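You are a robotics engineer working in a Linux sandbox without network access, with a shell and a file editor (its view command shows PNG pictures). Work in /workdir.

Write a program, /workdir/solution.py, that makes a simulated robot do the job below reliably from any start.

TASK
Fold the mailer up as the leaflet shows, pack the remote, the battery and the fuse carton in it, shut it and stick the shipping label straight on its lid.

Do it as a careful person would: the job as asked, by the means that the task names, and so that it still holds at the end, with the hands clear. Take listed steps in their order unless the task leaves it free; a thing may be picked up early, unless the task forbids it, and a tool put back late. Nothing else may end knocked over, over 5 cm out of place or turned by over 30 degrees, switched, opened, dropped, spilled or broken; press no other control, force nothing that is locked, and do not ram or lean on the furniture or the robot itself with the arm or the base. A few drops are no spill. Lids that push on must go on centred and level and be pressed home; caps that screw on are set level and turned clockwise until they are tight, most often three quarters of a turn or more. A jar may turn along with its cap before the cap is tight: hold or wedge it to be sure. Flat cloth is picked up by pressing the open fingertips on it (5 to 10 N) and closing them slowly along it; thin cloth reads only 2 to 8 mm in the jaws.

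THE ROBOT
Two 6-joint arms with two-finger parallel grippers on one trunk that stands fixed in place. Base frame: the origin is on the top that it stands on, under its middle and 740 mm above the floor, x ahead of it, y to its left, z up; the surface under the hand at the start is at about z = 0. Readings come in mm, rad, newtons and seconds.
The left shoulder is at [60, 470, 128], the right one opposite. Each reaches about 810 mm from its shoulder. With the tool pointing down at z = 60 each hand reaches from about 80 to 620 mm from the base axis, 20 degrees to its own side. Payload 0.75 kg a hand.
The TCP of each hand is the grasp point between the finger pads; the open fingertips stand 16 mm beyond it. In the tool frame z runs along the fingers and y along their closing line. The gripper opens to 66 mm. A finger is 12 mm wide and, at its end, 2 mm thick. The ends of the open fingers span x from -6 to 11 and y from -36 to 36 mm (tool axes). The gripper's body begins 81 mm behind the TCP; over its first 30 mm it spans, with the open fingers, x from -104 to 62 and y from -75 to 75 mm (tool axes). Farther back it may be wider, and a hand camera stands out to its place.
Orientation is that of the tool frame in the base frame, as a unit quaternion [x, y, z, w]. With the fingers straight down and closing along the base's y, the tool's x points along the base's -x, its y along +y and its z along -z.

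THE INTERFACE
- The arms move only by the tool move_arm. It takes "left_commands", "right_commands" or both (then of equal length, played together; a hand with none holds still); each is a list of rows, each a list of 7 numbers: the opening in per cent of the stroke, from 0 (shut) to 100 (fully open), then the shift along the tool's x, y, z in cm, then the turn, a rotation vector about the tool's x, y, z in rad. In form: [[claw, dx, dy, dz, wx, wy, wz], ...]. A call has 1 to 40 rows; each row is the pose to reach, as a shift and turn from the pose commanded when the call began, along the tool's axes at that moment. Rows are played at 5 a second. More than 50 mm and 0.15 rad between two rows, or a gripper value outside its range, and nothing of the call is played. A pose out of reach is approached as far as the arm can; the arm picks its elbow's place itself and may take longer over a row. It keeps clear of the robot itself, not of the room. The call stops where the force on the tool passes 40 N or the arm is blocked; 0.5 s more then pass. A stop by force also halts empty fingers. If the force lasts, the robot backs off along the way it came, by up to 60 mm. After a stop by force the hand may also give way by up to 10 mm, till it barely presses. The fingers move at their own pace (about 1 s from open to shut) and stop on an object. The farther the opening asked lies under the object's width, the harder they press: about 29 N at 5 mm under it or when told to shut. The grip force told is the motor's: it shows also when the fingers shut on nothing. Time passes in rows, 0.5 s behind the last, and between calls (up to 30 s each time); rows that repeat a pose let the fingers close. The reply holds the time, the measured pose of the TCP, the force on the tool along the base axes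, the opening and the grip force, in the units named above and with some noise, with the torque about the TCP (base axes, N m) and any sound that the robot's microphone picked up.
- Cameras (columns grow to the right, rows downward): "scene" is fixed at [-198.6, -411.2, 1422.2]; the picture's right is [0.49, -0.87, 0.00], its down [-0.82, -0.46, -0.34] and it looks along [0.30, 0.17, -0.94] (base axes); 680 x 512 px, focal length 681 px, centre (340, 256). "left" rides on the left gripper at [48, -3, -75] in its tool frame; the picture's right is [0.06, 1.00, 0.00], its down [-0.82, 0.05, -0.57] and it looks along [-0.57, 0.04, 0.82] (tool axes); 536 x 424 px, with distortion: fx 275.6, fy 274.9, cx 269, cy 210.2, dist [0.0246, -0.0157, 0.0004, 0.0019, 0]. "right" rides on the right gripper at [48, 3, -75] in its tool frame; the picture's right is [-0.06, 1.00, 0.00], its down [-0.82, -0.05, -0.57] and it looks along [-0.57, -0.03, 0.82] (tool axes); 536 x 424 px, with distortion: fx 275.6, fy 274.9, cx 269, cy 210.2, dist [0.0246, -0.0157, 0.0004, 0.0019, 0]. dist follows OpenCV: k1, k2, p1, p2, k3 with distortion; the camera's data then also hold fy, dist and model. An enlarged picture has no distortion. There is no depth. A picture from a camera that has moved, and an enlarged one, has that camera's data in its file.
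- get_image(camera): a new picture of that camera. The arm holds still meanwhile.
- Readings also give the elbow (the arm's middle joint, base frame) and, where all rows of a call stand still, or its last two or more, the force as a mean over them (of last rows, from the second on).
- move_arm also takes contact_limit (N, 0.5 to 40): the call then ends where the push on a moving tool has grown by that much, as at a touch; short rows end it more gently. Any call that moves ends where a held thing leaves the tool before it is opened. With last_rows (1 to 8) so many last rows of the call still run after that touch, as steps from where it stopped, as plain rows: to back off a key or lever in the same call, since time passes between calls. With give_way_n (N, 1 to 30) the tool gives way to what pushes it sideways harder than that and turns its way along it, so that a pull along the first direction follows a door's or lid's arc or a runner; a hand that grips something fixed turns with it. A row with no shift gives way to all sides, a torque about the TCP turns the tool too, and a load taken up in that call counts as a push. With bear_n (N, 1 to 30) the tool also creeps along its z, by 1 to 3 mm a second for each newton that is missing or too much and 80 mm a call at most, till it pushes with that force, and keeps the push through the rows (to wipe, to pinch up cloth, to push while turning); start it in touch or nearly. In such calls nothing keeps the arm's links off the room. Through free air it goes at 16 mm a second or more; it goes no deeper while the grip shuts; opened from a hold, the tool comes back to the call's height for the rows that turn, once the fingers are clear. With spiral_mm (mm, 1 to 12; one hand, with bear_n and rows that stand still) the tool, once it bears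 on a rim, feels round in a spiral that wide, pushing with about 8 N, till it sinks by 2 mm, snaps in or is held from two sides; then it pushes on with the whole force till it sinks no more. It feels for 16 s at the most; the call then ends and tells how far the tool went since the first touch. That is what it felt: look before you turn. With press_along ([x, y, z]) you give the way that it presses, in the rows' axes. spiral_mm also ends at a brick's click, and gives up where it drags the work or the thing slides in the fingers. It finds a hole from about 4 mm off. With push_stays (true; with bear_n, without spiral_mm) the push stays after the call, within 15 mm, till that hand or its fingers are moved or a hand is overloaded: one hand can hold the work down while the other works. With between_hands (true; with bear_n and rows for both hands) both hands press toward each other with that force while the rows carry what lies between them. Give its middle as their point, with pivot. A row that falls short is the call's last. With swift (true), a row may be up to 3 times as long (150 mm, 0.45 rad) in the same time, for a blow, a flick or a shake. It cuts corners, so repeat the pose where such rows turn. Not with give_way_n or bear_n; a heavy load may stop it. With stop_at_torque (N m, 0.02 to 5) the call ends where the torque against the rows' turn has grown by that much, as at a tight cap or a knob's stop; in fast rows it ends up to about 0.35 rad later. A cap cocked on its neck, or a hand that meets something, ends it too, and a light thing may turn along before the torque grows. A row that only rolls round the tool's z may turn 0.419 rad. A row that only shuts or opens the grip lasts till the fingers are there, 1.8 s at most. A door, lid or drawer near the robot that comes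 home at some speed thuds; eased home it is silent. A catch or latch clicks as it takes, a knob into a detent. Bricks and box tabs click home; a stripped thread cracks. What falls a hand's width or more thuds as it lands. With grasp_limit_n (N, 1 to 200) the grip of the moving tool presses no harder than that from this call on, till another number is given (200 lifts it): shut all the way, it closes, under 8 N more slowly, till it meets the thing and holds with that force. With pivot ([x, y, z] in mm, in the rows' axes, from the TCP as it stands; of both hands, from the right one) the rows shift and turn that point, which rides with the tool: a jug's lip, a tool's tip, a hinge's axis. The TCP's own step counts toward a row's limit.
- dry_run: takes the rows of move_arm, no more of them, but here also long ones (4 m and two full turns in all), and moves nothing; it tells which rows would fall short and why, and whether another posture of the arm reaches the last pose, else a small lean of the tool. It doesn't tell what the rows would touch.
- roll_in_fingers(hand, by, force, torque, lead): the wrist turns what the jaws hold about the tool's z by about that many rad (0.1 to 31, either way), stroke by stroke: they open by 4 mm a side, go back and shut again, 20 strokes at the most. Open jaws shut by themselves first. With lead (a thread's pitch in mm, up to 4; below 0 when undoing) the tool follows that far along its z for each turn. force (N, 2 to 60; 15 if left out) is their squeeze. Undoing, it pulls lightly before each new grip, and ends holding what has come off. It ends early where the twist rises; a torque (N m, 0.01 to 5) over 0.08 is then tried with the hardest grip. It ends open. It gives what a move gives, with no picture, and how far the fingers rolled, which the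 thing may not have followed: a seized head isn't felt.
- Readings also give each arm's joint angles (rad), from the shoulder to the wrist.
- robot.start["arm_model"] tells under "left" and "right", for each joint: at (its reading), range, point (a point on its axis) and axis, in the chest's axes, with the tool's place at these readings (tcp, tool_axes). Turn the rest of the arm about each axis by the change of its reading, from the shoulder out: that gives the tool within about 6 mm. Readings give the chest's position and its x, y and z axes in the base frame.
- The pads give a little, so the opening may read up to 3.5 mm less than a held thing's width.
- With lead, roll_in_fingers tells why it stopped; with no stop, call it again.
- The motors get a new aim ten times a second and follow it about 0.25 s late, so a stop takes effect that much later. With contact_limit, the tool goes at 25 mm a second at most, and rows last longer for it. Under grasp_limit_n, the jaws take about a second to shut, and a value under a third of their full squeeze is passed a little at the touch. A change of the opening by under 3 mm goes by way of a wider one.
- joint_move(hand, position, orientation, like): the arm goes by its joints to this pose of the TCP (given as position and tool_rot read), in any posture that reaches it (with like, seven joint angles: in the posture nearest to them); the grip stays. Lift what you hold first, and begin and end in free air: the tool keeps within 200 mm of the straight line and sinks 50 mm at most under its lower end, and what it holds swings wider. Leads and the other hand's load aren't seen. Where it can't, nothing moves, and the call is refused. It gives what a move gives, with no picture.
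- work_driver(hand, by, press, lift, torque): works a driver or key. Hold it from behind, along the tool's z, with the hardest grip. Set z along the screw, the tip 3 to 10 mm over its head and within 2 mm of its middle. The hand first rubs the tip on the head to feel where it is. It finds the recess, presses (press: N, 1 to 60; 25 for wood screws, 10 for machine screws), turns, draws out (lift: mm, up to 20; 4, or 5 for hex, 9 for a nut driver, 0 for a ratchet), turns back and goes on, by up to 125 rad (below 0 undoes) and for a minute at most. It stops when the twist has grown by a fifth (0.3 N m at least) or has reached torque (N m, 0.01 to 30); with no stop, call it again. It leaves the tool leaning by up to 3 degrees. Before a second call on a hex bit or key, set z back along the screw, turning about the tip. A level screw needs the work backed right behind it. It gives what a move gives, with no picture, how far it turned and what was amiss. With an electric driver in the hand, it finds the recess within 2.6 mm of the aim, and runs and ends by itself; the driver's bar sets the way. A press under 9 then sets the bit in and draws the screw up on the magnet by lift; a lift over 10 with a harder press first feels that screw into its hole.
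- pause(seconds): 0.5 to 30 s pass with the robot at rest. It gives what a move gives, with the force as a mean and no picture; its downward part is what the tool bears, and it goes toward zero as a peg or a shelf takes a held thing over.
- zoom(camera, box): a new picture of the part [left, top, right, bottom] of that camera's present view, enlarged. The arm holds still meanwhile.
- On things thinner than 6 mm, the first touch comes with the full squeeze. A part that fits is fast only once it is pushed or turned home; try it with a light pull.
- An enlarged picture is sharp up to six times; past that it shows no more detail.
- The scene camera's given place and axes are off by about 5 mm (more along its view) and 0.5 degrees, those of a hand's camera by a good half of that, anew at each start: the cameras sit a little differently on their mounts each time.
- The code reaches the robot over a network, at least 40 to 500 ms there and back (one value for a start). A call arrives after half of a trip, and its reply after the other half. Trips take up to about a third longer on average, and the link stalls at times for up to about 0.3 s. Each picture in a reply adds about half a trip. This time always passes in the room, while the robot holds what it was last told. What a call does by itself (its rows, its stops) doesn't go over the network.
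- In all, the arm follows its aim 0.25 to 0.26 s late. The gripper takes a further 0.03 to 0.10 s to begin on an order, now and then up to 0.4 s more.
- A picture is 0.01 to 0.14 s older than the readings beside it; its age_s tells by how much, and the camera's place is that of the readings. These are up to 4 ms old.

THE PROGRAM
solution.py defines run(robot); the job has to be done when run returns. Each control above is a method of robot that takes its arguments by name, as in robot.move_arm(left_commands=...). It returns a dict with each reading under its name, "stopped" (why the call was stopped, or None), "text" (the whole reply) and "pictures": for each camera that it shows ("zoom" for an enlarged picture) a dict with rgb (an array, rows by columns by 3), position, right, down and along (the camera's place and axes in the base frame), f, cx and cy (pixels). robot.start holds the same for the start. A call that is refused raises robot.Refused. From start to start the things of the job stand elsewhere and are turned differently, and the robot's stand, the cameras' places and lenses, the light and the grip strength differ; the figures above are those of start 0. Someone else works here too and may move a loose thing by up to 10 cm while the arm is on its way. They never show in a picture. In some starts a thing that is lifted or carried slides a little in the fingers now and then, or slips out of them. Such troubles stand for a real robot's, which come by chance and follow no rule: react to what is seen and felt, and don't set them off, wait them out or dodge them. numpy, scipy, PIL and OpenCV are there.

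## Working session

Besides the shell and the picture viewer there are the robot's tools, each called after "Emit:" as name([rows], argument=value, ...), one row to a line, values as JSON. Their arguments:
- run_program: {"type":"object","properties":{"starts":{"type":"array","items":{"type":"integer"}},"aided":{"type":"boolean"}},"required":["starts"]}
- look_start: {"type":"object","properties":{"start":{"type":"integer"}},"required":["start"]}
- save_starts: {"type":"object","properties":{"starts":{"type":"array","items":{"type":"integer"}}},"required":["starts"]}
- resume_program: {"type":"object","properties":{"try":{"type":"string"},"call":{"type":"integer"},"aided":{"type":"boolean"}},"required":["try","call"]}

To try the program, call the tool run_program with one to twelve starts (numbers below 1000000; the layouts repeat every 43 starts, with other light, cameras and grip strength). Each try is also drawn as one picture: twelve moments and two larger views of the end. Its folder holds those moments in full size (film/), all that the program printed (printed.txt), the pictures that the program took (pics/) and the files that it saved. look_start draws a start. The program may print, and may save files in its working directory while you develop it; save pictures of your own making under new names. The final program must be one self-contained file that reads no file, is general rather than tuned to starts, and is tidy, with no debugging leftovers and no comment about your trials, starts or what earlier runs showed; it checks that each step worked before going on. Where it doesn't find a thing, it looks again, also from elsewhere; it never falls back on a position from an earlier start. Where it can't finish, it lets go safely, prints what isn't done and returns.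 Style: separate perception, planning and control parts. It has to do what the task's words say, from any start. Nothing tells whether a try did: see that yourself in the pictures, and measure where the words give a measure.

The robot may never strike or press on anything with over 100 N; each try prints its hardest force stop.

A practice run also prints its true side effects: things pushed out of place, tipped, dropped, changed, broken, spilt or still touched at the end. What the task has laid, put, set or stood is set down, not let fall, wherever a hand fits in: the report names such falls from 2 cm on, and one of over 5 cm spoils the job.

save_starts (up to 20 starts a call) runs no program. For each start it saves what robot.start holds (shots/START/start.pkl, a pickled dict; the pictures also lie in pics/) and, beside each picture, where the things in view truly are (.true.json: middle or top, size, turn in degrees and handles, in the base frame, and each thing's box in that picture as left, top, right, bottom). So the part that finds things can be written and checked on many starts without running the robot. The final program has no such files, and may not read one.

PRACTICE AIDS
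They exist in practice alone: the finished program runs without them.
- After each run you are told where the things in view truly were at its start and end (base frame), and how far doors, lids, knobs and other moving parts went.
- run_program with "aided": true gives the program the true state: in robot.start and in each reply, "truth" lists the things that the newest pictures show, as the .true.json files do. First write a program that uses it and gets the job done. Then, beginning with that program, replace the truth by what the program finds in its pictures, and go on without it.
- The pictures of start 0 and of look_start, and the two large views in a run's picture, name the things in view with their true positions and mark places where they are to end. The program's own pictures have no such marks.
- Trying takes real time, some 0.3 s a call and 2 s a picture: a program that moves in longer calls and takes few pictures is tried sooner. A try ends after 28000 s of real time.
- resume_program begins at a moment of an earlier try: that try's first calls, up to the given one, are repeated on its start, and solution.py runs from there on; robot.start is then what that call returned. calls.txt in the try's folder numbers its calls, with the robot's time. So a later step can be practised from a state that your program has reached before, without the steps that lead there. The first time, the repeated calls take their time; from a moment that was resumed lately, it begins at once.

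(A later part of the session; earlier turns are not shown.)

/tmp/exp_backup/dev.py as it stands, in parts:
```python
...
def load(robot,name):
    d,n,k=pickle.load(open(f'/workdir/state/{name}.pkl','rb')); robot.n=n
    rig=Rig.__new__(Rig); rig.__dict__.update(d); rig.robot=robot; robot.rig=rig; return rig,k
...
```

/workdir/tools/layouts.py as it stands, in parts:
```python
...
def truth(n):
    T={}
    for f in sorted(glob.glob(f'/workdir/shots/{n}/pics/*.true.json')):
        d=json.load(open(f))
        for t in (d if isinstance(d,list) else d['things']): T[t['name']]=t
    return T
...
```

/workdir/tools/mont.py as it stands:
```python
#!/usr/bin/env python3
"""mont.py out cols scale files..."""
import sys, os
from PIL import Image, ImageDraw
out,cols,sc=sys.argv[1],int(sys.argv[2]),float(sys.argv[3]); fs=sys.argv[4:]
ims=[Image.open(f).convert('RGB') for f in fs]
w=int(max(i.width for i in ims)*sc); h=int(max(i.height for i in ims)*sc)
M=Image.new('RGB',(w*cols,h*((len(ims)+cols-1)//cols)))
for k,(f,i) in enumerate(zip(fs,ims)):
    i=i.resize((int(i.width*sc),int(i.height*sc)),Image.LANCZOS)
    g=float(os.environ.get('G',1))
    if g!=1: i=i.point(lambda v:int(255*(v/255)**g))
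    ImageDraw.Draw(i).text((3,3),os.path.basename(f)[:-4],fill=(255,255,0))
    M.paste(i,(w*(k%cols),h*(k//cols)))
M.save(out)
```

View /tmp/lay0.png

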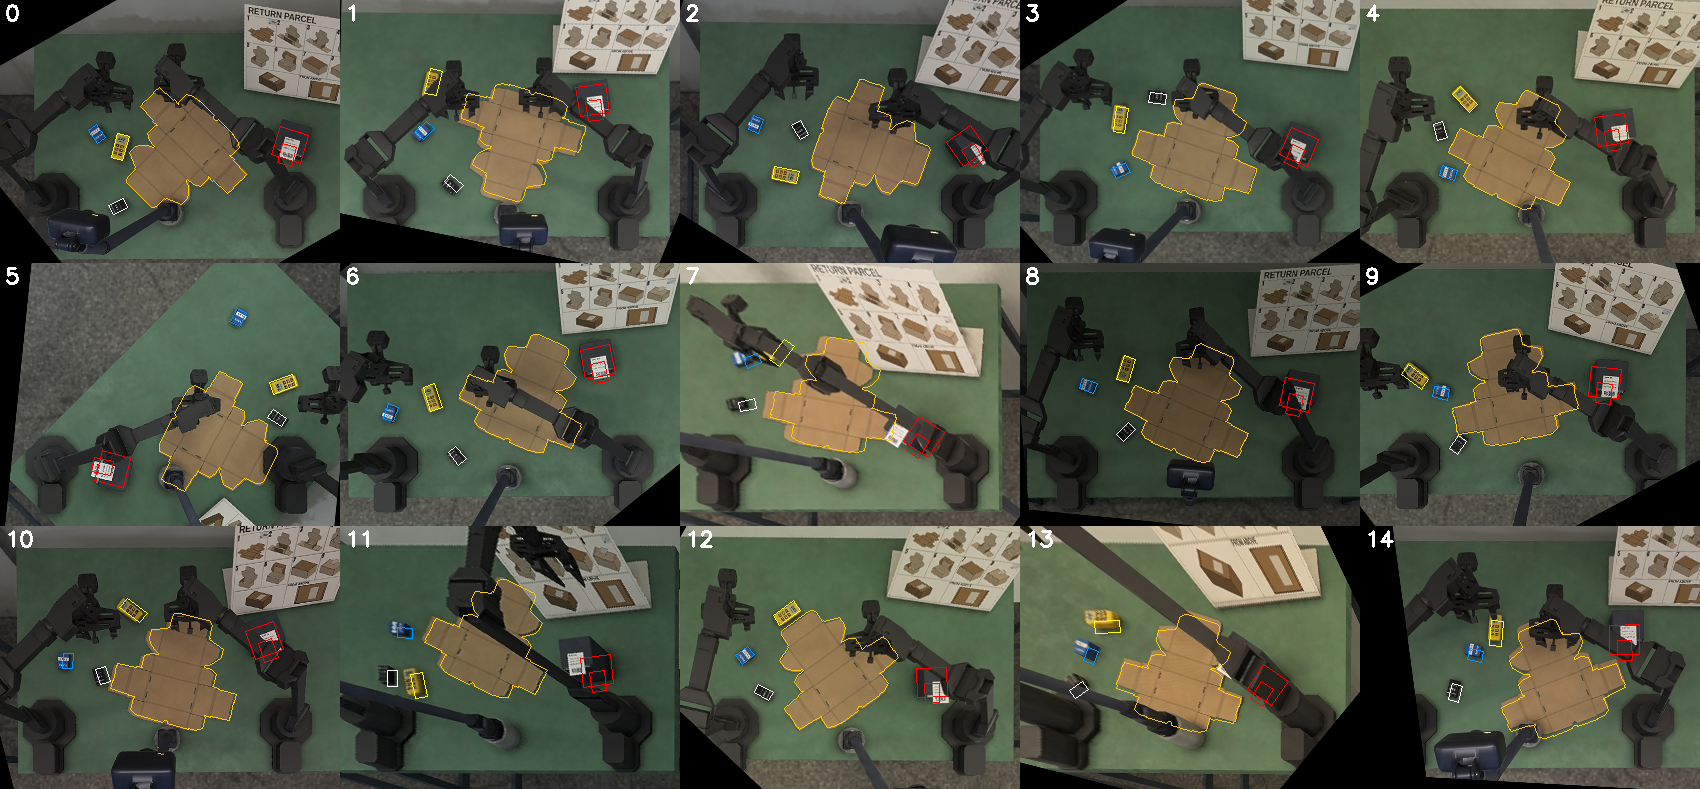

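View /tmp/lay1.png

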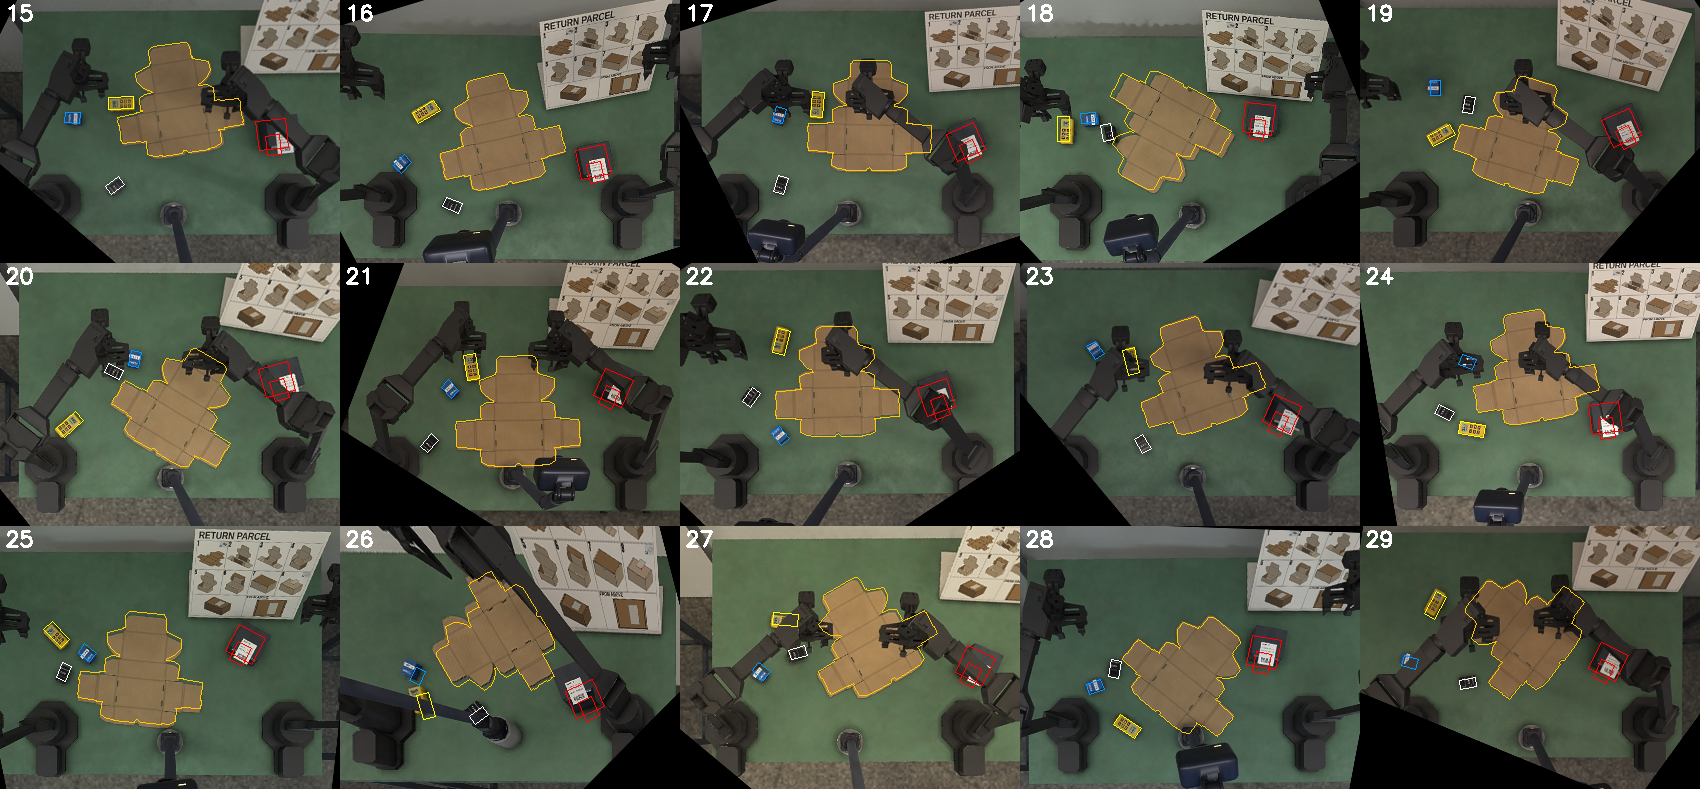

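View /tmp/lay2.png

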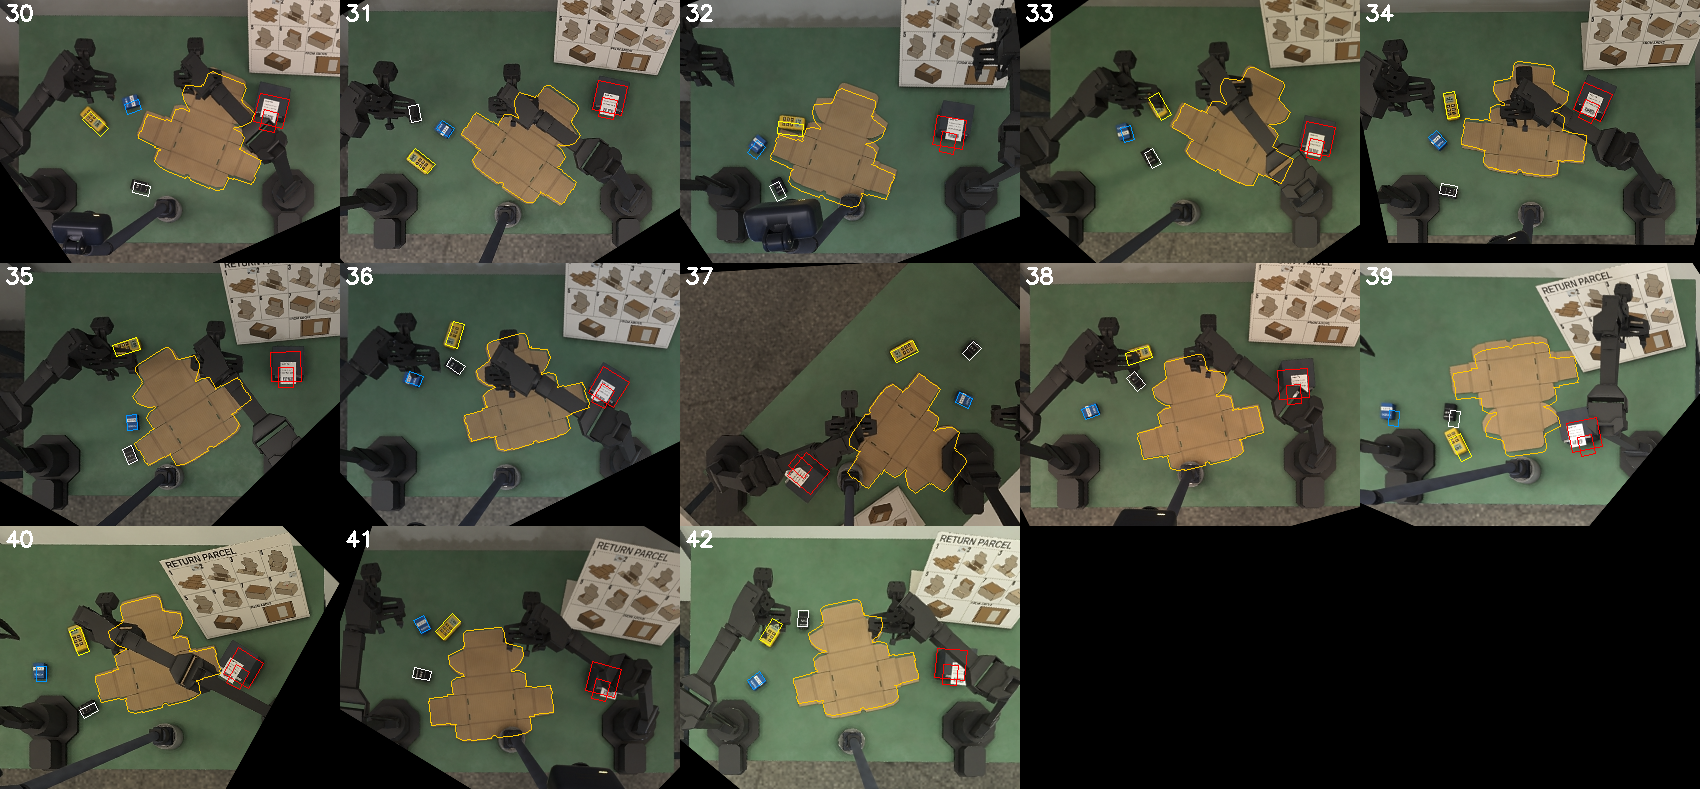

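```bash
cd /workdir && python3 -c "
import sys; sys.path.insert(0,'tools')
from layouts import *
for n in (11,16,18,25,28,32,39):
    T=truth(n); print(n,[(T[k]['centre'],T[k]['size'],T[k]['yaw']) for k in ('leaflet','label feeder')])
for n in (0,1,2,43,44,45):
    S=pickle.load(open(f'shots/{n}/start.pkl','rb')); T=truth(n); print(n,T['mailer']['centre'],T['remote']['centre'],np.round(S['pictures']['scene']['position']),S['left_position'],S['right_position'])
for n in range(43):
    S=pickle.load(open(f'shots/{n}/start.pkl','rb')); p=S['pictures']; print(n,np.round(p['scene']['position']),p['scene']['rgb'].shape[:2],round(p['scene']['f']),p['left']['rgb'].shape[:2],round(p['left']['f']),np.round(S['left_position']),np.round(S['right_position']))
"
```

```text
11 [([588.0, -352.0, 133.0], [420.0, 193.0, 265.0], -84.0), ([272.0, -346.0, 38.0], [120.0, 118.0, 75.0], -83.0)]
16 [([555.0, -330.0, 133.0], [420.0, 193.0, 265.0], -78.0), ([204.0, -331.0, 38.0], [120.0, 118.0, 75.0], -78.0)]
18 [([576.0, -269.0, 133.0], [420.0, 193.0, 265.0], -95.0), ([377.0, -273.0, 38.0], [120.0, 118.0, 75.0], -97.0)]
25 [([595.0, -284.0, 133.0], [420.0, 193.0, 265.0], -91.0), ([378.0, -301.0, 38.0], [120.0, 118.0, 75.0], -118.0)]
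28 [([598.0, -441.0, 133.0], [420.0, 193.0, 265.0], -91.0), ([346.0, -294.0, 38.0], [120.0, 118.0, 75.0], -101.0)]
32 [([573.0, -397.0, 133.0], [420.0, 193.0, 265.0], -91.0), ([323.0, -397.0, 38.0], [120.0, 118.0, 75.0], -99.0)]
39 [([539.0, -398.0, 133.0], [420.0, 193.0, 265.0], -75.0), ([165.0, -216.0, 38.0], [120.0, 118.0, 75.0], -78.0)]
0 [290.0, -92.0, 2.0] [264.0, 201.0, 8.0] [-199. -411. 1422.] [334.4, 116.3, 210.5] [331.7, -123.1, 254.1]
1 [361.0, -52.0, 2.0] [523.0, 308.0, 8.0] [-185.   73. 1421.] [309.4, 172.5, 239.4] [338.6, -102.1, 210.1]
2 [287.0, -5.0, 2.0] [152.0, 259.0, 8.0] [-107.  158. 1125.] [365.1, 204.8, 210.3] [274.6, -93.8, 210.3]
43 [290.0, -92.0, 2.0] [264.0, 201.0, 8.0] [   7. -230. 1141.] [336.3, 110.3, 210.1] [328.6, -130.6, 210.2]
44 [361.0, -52.0, 2.0] [523.0, 308.0, 8.0] [  62.   -2. 1140.] [350.3, 228.3, 211.4] [334.9, -115.1, 232.1]
45 [287.0, -5.0, 2.0] [152.0, 259.0, 8.0] [  55.  -66. 1198.] [304.8, 181.2, 289.8] [287.4, -41.3, 236.9]
0 [-199. -411. 1422.] (512, 680) 681 (424, 536) 276 [334. 116. 210.] [ 332. -123.  254.]
1 [-185.   73. 1421.] (512, 680) 703 (424, 536) 276 [309. 172. 239.] [ 339. -102.  210.]
2 [-107.  158. 1125.] (512, 680) 448 (424, 536) 276 [365. 205. 210.] [275. -94. 210.]
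3 [ -98. -344. 1464.] (512, 680) 644 (424, 536) 276 [345. 236. 253.] [341. -92. 210.]
4 [  50.  118. 1148.] (512, 680) 400 (424, 536) 276 [290. 368. 326.] [289.  -1. 209.]
5 [ 303.  352. 1513.] (512, 680) 626 (424, 536) 276 [290.  -8. 208.] [ 292. -394.  268.]
6 [  73. -250. 1207.] (512, 680) 468 (424, 536) 276 [325. 303. 233.] [290.  -7. 209.]
7 [ -761. -1487.  1512.] (512, 680) 703 (424, 536) 276 [303. 290. 311.] [290.   6. 209.]
8 [-271.   -9. 1462.] (512, 680) 703 (424, 536) 276 [341. 334. 271.] [353. -35. 208.]
9 [  63.  -87. 1099.] (512, 680) 496 (424, 536) 276 [282. 391. 276.] [290.   3. 209.]
10 [-120.  -60. 1164.] (512, 680) 530 (424, 536) 276 [299. 191. 256.] [343. -90. 233.]
11 [ -806. -1638.  1266.] (512, 680) 703 (424, 536) 276 [275. 378. 304.] [ 396. -470.  205.]
12 [  -3.  198. 1138.] (512, 680) 436 (424, 536) 276 [356. 410. 244.] [290. -10. 209.]
13 [ -489. -1097.   520.] (512, 680) 703 (424, 536) 276 [309. 464. 328.] [290.   4. 208.]
14 [-160. -155. 1150.] (512, 680) 635 (424, 536) 276 [334. 119. 244.] [ 266. -114.  210.]
15 [  30.   94. 1134.] (512, 680) 427 (424, 536) 276 [400. 286. 211.] [ 331. -126.  257.]
16 [-102. -119. 1117.] (512, 680) 514 (424, 536) 276 [324. 382. 291.] [ 396. -469.  286.]
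17 [-149. -344. 1450.] (512, 680) 701 (424, 536) 276 [332. 122. 210.] [ 325. -142.  237.]
18 [-151. -234. 1417.] (512, 680) 690 (424, 536) 276 [304. 398. 268.] [ 396. -470.  205.]
19 [ 102. -246. 1092.] (512, 680) 449 (424, 536) 276 [384. 392. 244.] [350. -58. 208.]
20 [   2.  187. 1148.] (512, 680) 355 (424, 536) 276 [343. 240. 256.] [348. -68. 209.]
21 [-249.  200. 1398.] (512, 680) 703 (424, 536) 276 [370. 193. 210.] [343. -88. 210.]
22 [  -0. -236. 1130.] (512, 680) 498 (424, 536) 276 [363. 297. 275.] [350. -55. 209.]
23 [ 148.  161. 1153.] (512, 680) 442 (424, 536) 276 [343. 239. 244.] [346. -75. 208.]
24 [-108. -141. 1466.] (512, 680) 703 (424, 536) 276 [302. 186. 294.] [348. -68. 210.]
25 [ -31.    8. 1127.] (512, 680) 549 (424, 536) 276 [323. 479. 266.] [ 396. -470.  204.]
26 [-366. -689.  679.] (512, 680) 488 (424, 536) 276 [328. 261. 255.] [349. -58. 209.]
27 [  39.   77. 1179.] (512, 680) 387 (424, 536) 276 [328. 133. 211.] [ 323. -147.  240.]
28 [-128.   64. 1203.] (512, 680) 559 (424, 536) 276 [300. 381. 280.] [ 396. -470.  205.]
29 [  -0.  167. 1148.] (512, 680) 557 (424, 536) 276 [278. 220. 329.] [351. -44. 208.]
30 [-166. -391. 1458.] (512, 680) 677 (424, 536) 276 [326. 140. 283.] [ 381. -173.  211.]
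31 [  68. -179. 1163.] (512, 680) 469 (424, 536) 276 [317. 274. 284.] [348. -66. 208.]
32 [-163. -164. 1101.] (512, 680) 547 (424, 536) 276 [321. 346. 304.] [ 396. -470.  205.]
33 [   9. -469. 1128.] (512, 680) 492 (424, 536) 276 [352.  45. 209.] [ 338. -246.  264.]
34 [ -80.  -42. 1113.] (512, 680) 564 (424, 536) 276 [286. 307. 322.] [290.   3. 208.]
35 [  54. -445. 1103.] (512, 680) 517 (424, 536) 276 [349.  63. 209.] [ 338. -246.  212.]
36 [  -2. -247. 1114.] (512, 680) 491 (424, 536) 276 [356. 220. 212.] [277. -87. 259.]
37 [ 566.  -23. 1089.] (512, 680) 420 (424, 536) 276 [290. -13. 211.] [ 333. -471.  275.]
38 [ -31. -137. 1192.] (512, 680) 493 (424, 536) 276 [306. 179. 261.] [342. -90. 209.]
39 [-220. -787. 1307.] (512, 680) 703 (424, 536) 276 [340. 400. 242.] [ 396. -470.  205.]
40 [ -83. -719. 1256.] (512, 680) 703 (424, 536) 276 [278. 314. 330.] [290.   2. 208.]
41 [ -64.  177. 1097.] (512, 680) 526 (424, 536) 276 [346. 427. 249.] [289.  -4. 208.]
42 [ -10.  134. 1129.] (512, 680) 408 (424, 536) 276 [343. 285. 272.] [343. -88. 210.]
```

```bash
cd /workdir
grep -v '^ *$' runs/020_start65/printed.txt | cut -c1-170 | head -34; echo; grep -v '^ *$' runs/027_start65/printed.txt | sed -E 's/ e\[[^]]*\]//g; s/ t0//' | cut -c1-190 | head -60
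```

```text
#3 slid: l[-142.   2.4  1.4] e[-2.  2.4 -1.1] F[2 4 7] w0 r[140.9  3.9  2.1] e[ 0.9 3.9 -0.4] F[-2 5 7] w0 | M[252, 42, 2] -90 t0
#9 edge: r[ 50.4 -94.9  5.8] e[0.4 1.1 0. ] F[ 11 -17  9] w66 | M[252, 40, 2] -90 t0
#10 lift: r[ 50.9 -66.9 59. ] e[ 0.9 0.6 -4.4] F[ 2 -12  5] w66 | M[256, 40, 2] -90 t0 fw=49
   >> 12 ["right hand out of reach, approached as far as the arm can: row 6 (row 6: the arm would meet the robot's body; short by 4.0 mm and 0.0 rad)"]
#13 over: r[49.4 3.5 45.8] e[-0.6 -0.9 6.7] F[-1 -6 11] w36 | M[256, 40, 2] -90 t0 fw=140 rfe=-8
#17 rest: r[ 50.7 -60.6 108. ] e[0.7 0.8 0.5] F[ 0 0 -4] w40 | M[256, 40, 2] -90 t0 fw=81
#23 up: r[ 45.1  1. 125.9] e[0.1 3.4 5.3] F[11 -7 -5] w2 | M[271, 39, 42] -89 t41 bw=40 fw=81 l=1
#26 down: r[ 45.3 -40.9 89.4] e[0.3 1.7 0.5] F[-8 5 0] w2 | M[259, 39, 20] -90 t18 bw=17 fw=84
#34 let: | M[256, 40, 2] -90 t0 fw=81
#36 over: r[ 90.5 -101.3  95.9] e[-0.9 2.9 1.6] F[-2 2 5] w66 | M[250, 40, 2] -92 t0 lbe=-3 llw=-11 l=15 rlw=13 tf=-1
#41 rest: r[174.3 88.1 204.4] e[0.8 2.6 0.9] F[-5 6 1] w66 | M[250, 40, 2] -92 t0 bw=116 fw=81 lbe=-1 llw=-8 rbe=-1 rlw=6
SAVED walls65 at call 42
#47 ear: r[67.4 24.2 10.7] e[1. 3.8 1.5] F[10 -5 0] w0 | M[252, 41, 2] -91 t0 bw=62 fw=81 rbe=-1 rlw=7
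#50 rest: | M[252, 42, 2] -90 t0 bw=62 fw=81 lbe=-1 rbe=-1
#52 ear: r[ 65.7 -32.3 30.9] e[-0.7 -0.2 0.6] F[ 6 -2 2] w0 | M[252, 42, 2] -90 t0 bw=62 fw=72 lbe=-1 rbe=-1 rfe=137
#55 rest: | M[252, 42, 2] -90 t0 bw=62 fw=72 lbe=-1 rbe=-1 rfe=79
#62 ear: l[-70.3 51.4 39.9] e[-3.9 8.6 2.6] F[-8 -3 2] w0 | M[252, 42, 2] -91 t0 bw=67 fw=72 lbe=148 llw=-29 rfe=79
#65 rest: | M[252, 41, 2] -91 t0 bw=66 fw=72 lbe=86 llw=-12 rbe=-1 rfe=79
#67 ear: l[-65.4 -35.6 32.1] e[ 0.9 1.2 -1.9] F[-5 -1 3] w0 | M[252, 41, 2] -91 t0 bw=66 fw=71 lbe=86 lfe=141 rbe=-1 rfe=79
#70 rest: | M[252, 41, 2] -91 t0 bw=66 fw=71 lbe=86 lfe=81 rbe=-1 rfe=79
SAVED ears65 at call 73
#78 edge: r[210.6 -2.2  5.5] e[-0.4 -2.2 -0.2] F[11 -5 1] w66 | M[252, 41, 2] -91 t0 bw=66 fw=71 lbe=86 lfe=81 rbe=-1 rfe=79
#79 lift: r[173.2 -4.7 97.6] e[-4.6 -4.7 -2. ] F[ 5 -3 -2] w66 | M[252, 41, 2] -91 t0 bw=66 fw=71 lbe=86 lfe=81 rfe=79
#82 let: | M[252, 41, 2] -91 t0 bw=66 fw=71 lbe=86 lfe=81 rfe=79
ASSERT ('inner',s),(s*245,0,0),b.angles)[0]*(s,1,1); assert E[2]>15
real 478 s

#77 held: r[ 26.5 -59.5 76.3] F[ 1 -1 -4] w2 | M[248, 42, 14] -90 t11 bw=67 fw=79 lbe=86 lfe=81 rfe=79
#79 bent: r[ 28.2 -60.7 51.7] F[5 0 6] w2 l[-128.7 -26.9 127.5] F[-6 -3 -2] w66 | M[249, 40, 2] -91 bw=67 fw=89 lbe=86 lfe=86 liw=8 llw=-12 low=52 lwt=14 rfe=79
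#84 let: | M[250, 41, 2] -91 bw=67 fw=82 lbe=86 lfe=81 liw=1 llw=-12 low=25 lwt=6 rfe=79
#88 over: l[-38.  -1.5 83.8] F[0 1 7] w30 | M[250, 41, 2] -91 bw=67 fw=80 lbe=102 lfe=98 liw=26 low=92 lwt=60 rbe=-1 rfe=79
#89 wide: l[-82.6 -3.7 87.8] F[6 3 2] w66 | M[250, 41, 2] -91 bw=67 fw=80 lbe=86 lfe=87 liw=26 low=81 lwt=58 rbe=-1 rfe=79
#90 astride: l[-82.  -3.1 67.7] F[-4 -3 4] w56 | M[250, 41, 2] -91 bw=67 fw=80 lbe=89 lfe=88 liw=37 low=82 lwt=60 rbe=-1 rfe=79
#93 alone: l[-81.6 -2.9 67.7] F[2 1 2] w56 | M[250, 41, 2] -91 bw=67 fw=80 lbe=90 lfe=88 liw=37 llw=-12 low=82 lwt=60 rfe=79
#95 front: r[ 60.7 -55.  97.5] F[ 0 0 -5] w50 | M[251, 41, 2] -90 bw=66 fw=84 lbe=90 lfe=88 liw=38 llw=-12 low=82 lwt=60 rfe=79
#97 back: r[ 96.9 24.8 164.9] F[-6 6 1] w66 | M[241, 44, 2] -97 fw=83 lbe=89 lfe=89 liw=36 llw=-12 low=86 lwt=58 l=2 rlw=6 tf=-1
#98 c: l[-81.1 -3.1 38.8] F[-5 -3 1] w36 | M[239, 43, 2] -98 bw=83 fw=83 lbe=90 lfe=90 liw=64 low=90 lwt=78 l=1 rlw=6 tf=-1
#99 c: l[-94.  -3.5 33.4] F[6 3 2] w12 | M[239, 43, 2] -97 fw=83 lbe=90 lfe=90 liw=104 llw=-12 low=90 lwt=71 l=1 rlw=6 tf=-1
#100 pinch: l[-95.9 -3.3 32.1] F[4 3 0] w8 | M[239, 43, 4] -97 t2 fw=83 lbe=90 lfe=90 liw=108 llw=-12 low=90 lwt=72 l=1 rlw=6 tf=-1
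#101 press: l[-96.5 -4.1 31.9] F[ 1 1 14] w8 | M[238, 43, 6] -97 t3 bw=83 fw=83 lbe=90 lfe=90 liw=107 llw=-12 low=90 lwt=73 l=1 rlw=6
   >> 102 ['heard: click, click']
#102 tilt: l[-96.6 -5.2 30.7] F[-8 -4 14] w12 | M[238, 42, 2] -96 bw=84 fw=83 lbe=90 lfe=90 liw=100 low=90 lwt=80 l=1 rlw=6 tf=-1
#104 loose: l[-94.8 -1.8 33.5] F[ 6 3 -2] w16 | M[238, 42, 2] -96 fw=83 lbe=90 lfe=90 liw=101 llw=-12 low=90 lwt=79 l=1 rlw=6 tf=-1
#105 pinch: l[-94.9 -2.  33.4] F[3 2 0] w9 | M[238, 41, 3] -96 t1 fw=83 lbe=90 lfe=90 liw=101 llw=-12 low=90 lwt=79 l=1 rlw=6 tf=-1
#106 press: l[-95.3 -1.9 33.2] F[-2 0 20] w8 | M[238, 41, 4] -96 t1 fw=83 lbe=90 lfe=90 liw=101 llw=-12 low=90 lwt=79 l=1 rlw=6 tf=-1
#107 tilt: l[-95.3 -3.3 32.1] F[-9 -1 17] w12 | M[239, 40, 2] -95 fw=83 lbe=90 lfe=90 liw=100 llw=-12 low=90 lwt=80 l=3 rlw=6 tf=-1
#109 loose: l[-95.1 -2.3 33.8] F[6 3 0] w16 | M[239, 39, 2] -97 fw=83 lbe=90 lfe=90 liw=103 llw=-12 low=90 lwt=76 l=1 rlw=6 tf=-1
#110 pinch: l[-95.  -2.4 33.8] F[2 1 4] w9 | M[240, 39, 3] -96 t1 fw=83 lbe=90 lfe=90 liw=104 llw=-12 low=90 lwt=77 l=2 rlw=6 tf=-1
#111 press: l[-95.2 -2.3 33.8] F[-1 2 21] w9 | M[240, 39, 3] -96 t1 fw=83 lbe=90 lfe=90 liw=104 llw=-12 low=90 lwt=77 l=2 rlw=6 tf=-1
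#112 tilt: l[-95.2 -3.8 32.5] F[-11 -3 18] w12 | M[240, 38, 2] -95 fw=83 lbe=90 lfe=90 liw=102 llw=-12 low=90 lwt=78 l=4 rlw=6 tf=-1
#114 loose: l[-96.  -3.1 32.5] F[ 7 3 -1] w16 | M[241, 38, 2] -98 fw=83 lbe=90 lfe=90 liw=103 llw=-12 low=90 lwt=76 l=1 rlw=6 tf=-1
#115 open: l[-95.9 -3.  32.6] F[ 7 3 -1] w45 | M[241, 38, 2] -98 fw=83 lbe=90 lfe=90 liw=103 llw=-12 low=90 lwt=76 l=1 rlw=6 tf=-1
#122 end: | M[241, 38, 2] -98 lbe=90 lfe=90 liw=103 llw=-12 low=90 lwt=76 rfe=79 rlw=6
SAVED half65 at call 122
#127 ear: r[66.5 29.8 27.5] F[ 7 -4 1] w0 | M[243, 40, 2] -96 bw=82 fw=83 lbe=90 lfe=90 liw=104 low=90 rbe=130 rfe=79 rlw=98
#130 rest: | M[243, 40, 2] -96 bw=83 fw=83 lbe=90 lfe=90 liw=104 low=90 lwt=76 rbe=74 rlw=55
#136 held: l[-26.5 -57.3 78.9] F[ 0 -1 -4] w2 | M[245, 40, 25] -96 t3 bw=83 fw=88 lbe=90 lfe=90 liw=104 low=90 lwt=76
#138 bent: l[-26.7 -61.  52. ] F[-4 -1 5] w2 r[129.8 -25.7 126.9] F[ 7 1 -2] w66 | M[244, 39, 2] -96 fw=88 lfe=90 liw=104 low=90 lwt=76 rfe=86 riw=8 rlw=55 row=54 rwt=9
#143 let: | M[244, 39, 2] -96 fw=88 lfe=90 liw=104 low=90 lwt=76 rbe=74 rfe=80 riw=1 row=26 rwt=1
#147 over: r[39.1 -1.2 82. ] F[-1 1 5] w30 | M[244, 39, 2] -96 fw=87 lbe=90 lfe=90 liw=104 low=90 lwt=76 rfe=89 riw=12 row=87 rwt=80
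#148 wide: r[83.7 -3.1 87.1] F[-8 2 2] w66 | M[244, 39, 2] -96 lbe=90 lfe=90 liw=104 low=90 lwt=76 rfe=89 riw=7 rlw=76 row=82 rwt=75
#149 astride: r[82.7 -3.1 66.4] F[ 4 -1 3] w56 | M[244, 39, 2] -96 lbe=90 lfe=90 liw=104 low=90 lwt=76 rbe=87 rfe=88 riw=11 row=79 rwt=88
#152 alone: r[82.7 -3.1 66.5] F[ 1 -2 0] w56 | M[244, 39, 2] -96 lfe=90 liw=104 low=90 lwt=76 rbe=87 rfe=88 riw=11 rlw=76 row=79 rwt=88
#153 c: r[82.1 -3.1 38.4] F[ 7 -1 0] w36 | M[244, 40, 2] -96 fw=87 lfe=90 liw=104 low=90 lwt=76 rbe=89 rfe=89 riw=59 row=88 rwt=87
#154 c: r[94.9 -3.2 33.3] F[-8 1 3] w14 | M[244, 36, 2] -96 lfe=90 liw=104 low=90 lwt=76 rbe=89 rfe=90 riw=97 rlw=84 row=89 rwt=75
#155 pinch: r[95.2 -3. 33.7] F[-9 1 3] w11 | M[245, 33, 2] -96 lfe=90 liw=104 low=90 lwt=76 rbe=90 rfe=90 riw=107 rlw=83 row=90 rwt=70
#156 press: r[95.3 -3.3 33.4] F[-5 1 21] w10 | M[245, 33, 2] -96 lfe=90 liw=104 low=90 lwt=76 rbe=90 rfe=90 riw=107 rlw=83 row=90 rwt=70
   >> 157 ['heard: click, click']
#157 tilt: r[96.9 -3.6 31.8] F[12 -2 16] w13 | M[246, 33, 2] -97 fw=87 lfe=90 liw=104 low=90 lwt=76 rbe=90 rfe=90 riw=100 row=90 rwt=80
#159 loose: r[96.1 -2.7 31.3] F[-7 1 -1] w16 | M[249, 31, 2] -95 fw=87 lfe=90 liw=104 low=90 lwt=76 rbe=90 rfe=90 riw=98 row=90 rwt=81
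#160 pinch: r[96.5 -2.3 31.6] F[-1 0 0] w9 | M[253, 29, 4] -98 t1 fw=87 lfe=90 liw=104 low=90 lwt=76 rbe=90 rfe=90 riw=99 row=90 rwt=82
#161 press: r[96.8 -2.5 31.3] F[-2 1 18] w8 | M[253, 29, 5] -98 t2 fw=87 lfe=90 liw=104 low=90 lwt=76 rbe=90 rfe=90 riw=99 row=90 rwt=82
#162 tilt: r[97.5 -3.1 30.3] F[11 -1 15] w13 | M[254, 29, 2] -98 fw=87 lfe=90 liw=104 low=90 lwt=76 rbe=90 rfe=90 riw=96 row=90 rwt=84
#164 loose: r[96. -2.2 32.1] F[-8 1 -1] w16 | M[259, 28, 2] -95 fw=87 lfe=90 liw=104 low=90 lwt=76 rbe=90 rfe=90 riw=96 row=90 rwt=83
#165 pinch: r[96. -2.2 31.9] F[0 1 0] w8 | M[265, 25, 4] -99 t1 fw=87 lfe=90 low=90 lwt=76 rbe=90 rfe=90 riw=97 rlw=84 row=90 rwt=84
#166 press: r[96.9 -2.9 31.6] F[-5 2 16] w8 | M[266, 25, 5] -99 t2 fw=87 lfe=90 liw=104 low=90 lwt=76 rbe=90 rfe=90 riw=96 row=90 rwt=84
#167 tilt: r[97.7 -2.8 30.6] F[11 -1 16] w13 | M[266, 24, 2] -99 fw=87 lfe=90 low=90 lwt=76 rbe=90 rfe=90 riw=94 rlw=109 row=90 rwt=86
#169 loose: r[96.6 -2. 32. ] F[-8 1 -1] w16 | M[276, 23, 2] -94 fw=87 lfe=90 low=90 lwt=76 rbe=90 rfe=90 riw=95 rlw=76 row=90 rwt=84
#170 open: r[96.8 -2.1 31.7] F[-8 2 -1] w45 | M[276, 23, 2] -94 fw=87 lfe=90 low=90 lwt=76 rbe=90 rfe=90 riw=95 rlw=76 row=90 rwt=84
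#175 end: | M[276, 23, 2] -94 lbe=90 lfe=90 liw=104 llw=-12 low=90 lwt=76 rfe=90 rlw=76 row=90 rwt=84
SAVED box65 at call 175
real 426 s
```

```bash
cd /workdir && R=runs/031_start65/pics; python3 tools/mont.py /tmp/m.png 3 1 $R/228_right.png $R/269_left.png $R/283_left.png $R/293_right.png $R/298_left.png $R/306_right.png; ls runs/026*/pics | head -30
```

```text
runs/026_start108/pics:
000_left.json
000_left.png
000_right.json
000_right.png
000_scene.json
000_scene.png
003_right.json
003_right.png
005_right.json
005_right.png
007_right.json
007_right.png
009_right.json
009_right.png
011_right.json
011_right.png
012_zoom.json
012_zoom.png
015_right.json
015_right.png
016_zoom.json
016_zoom.png
020_left.json
020_left.png
024_left.json
024_left.png
026_left.json
026_left.png
028_left.json
```

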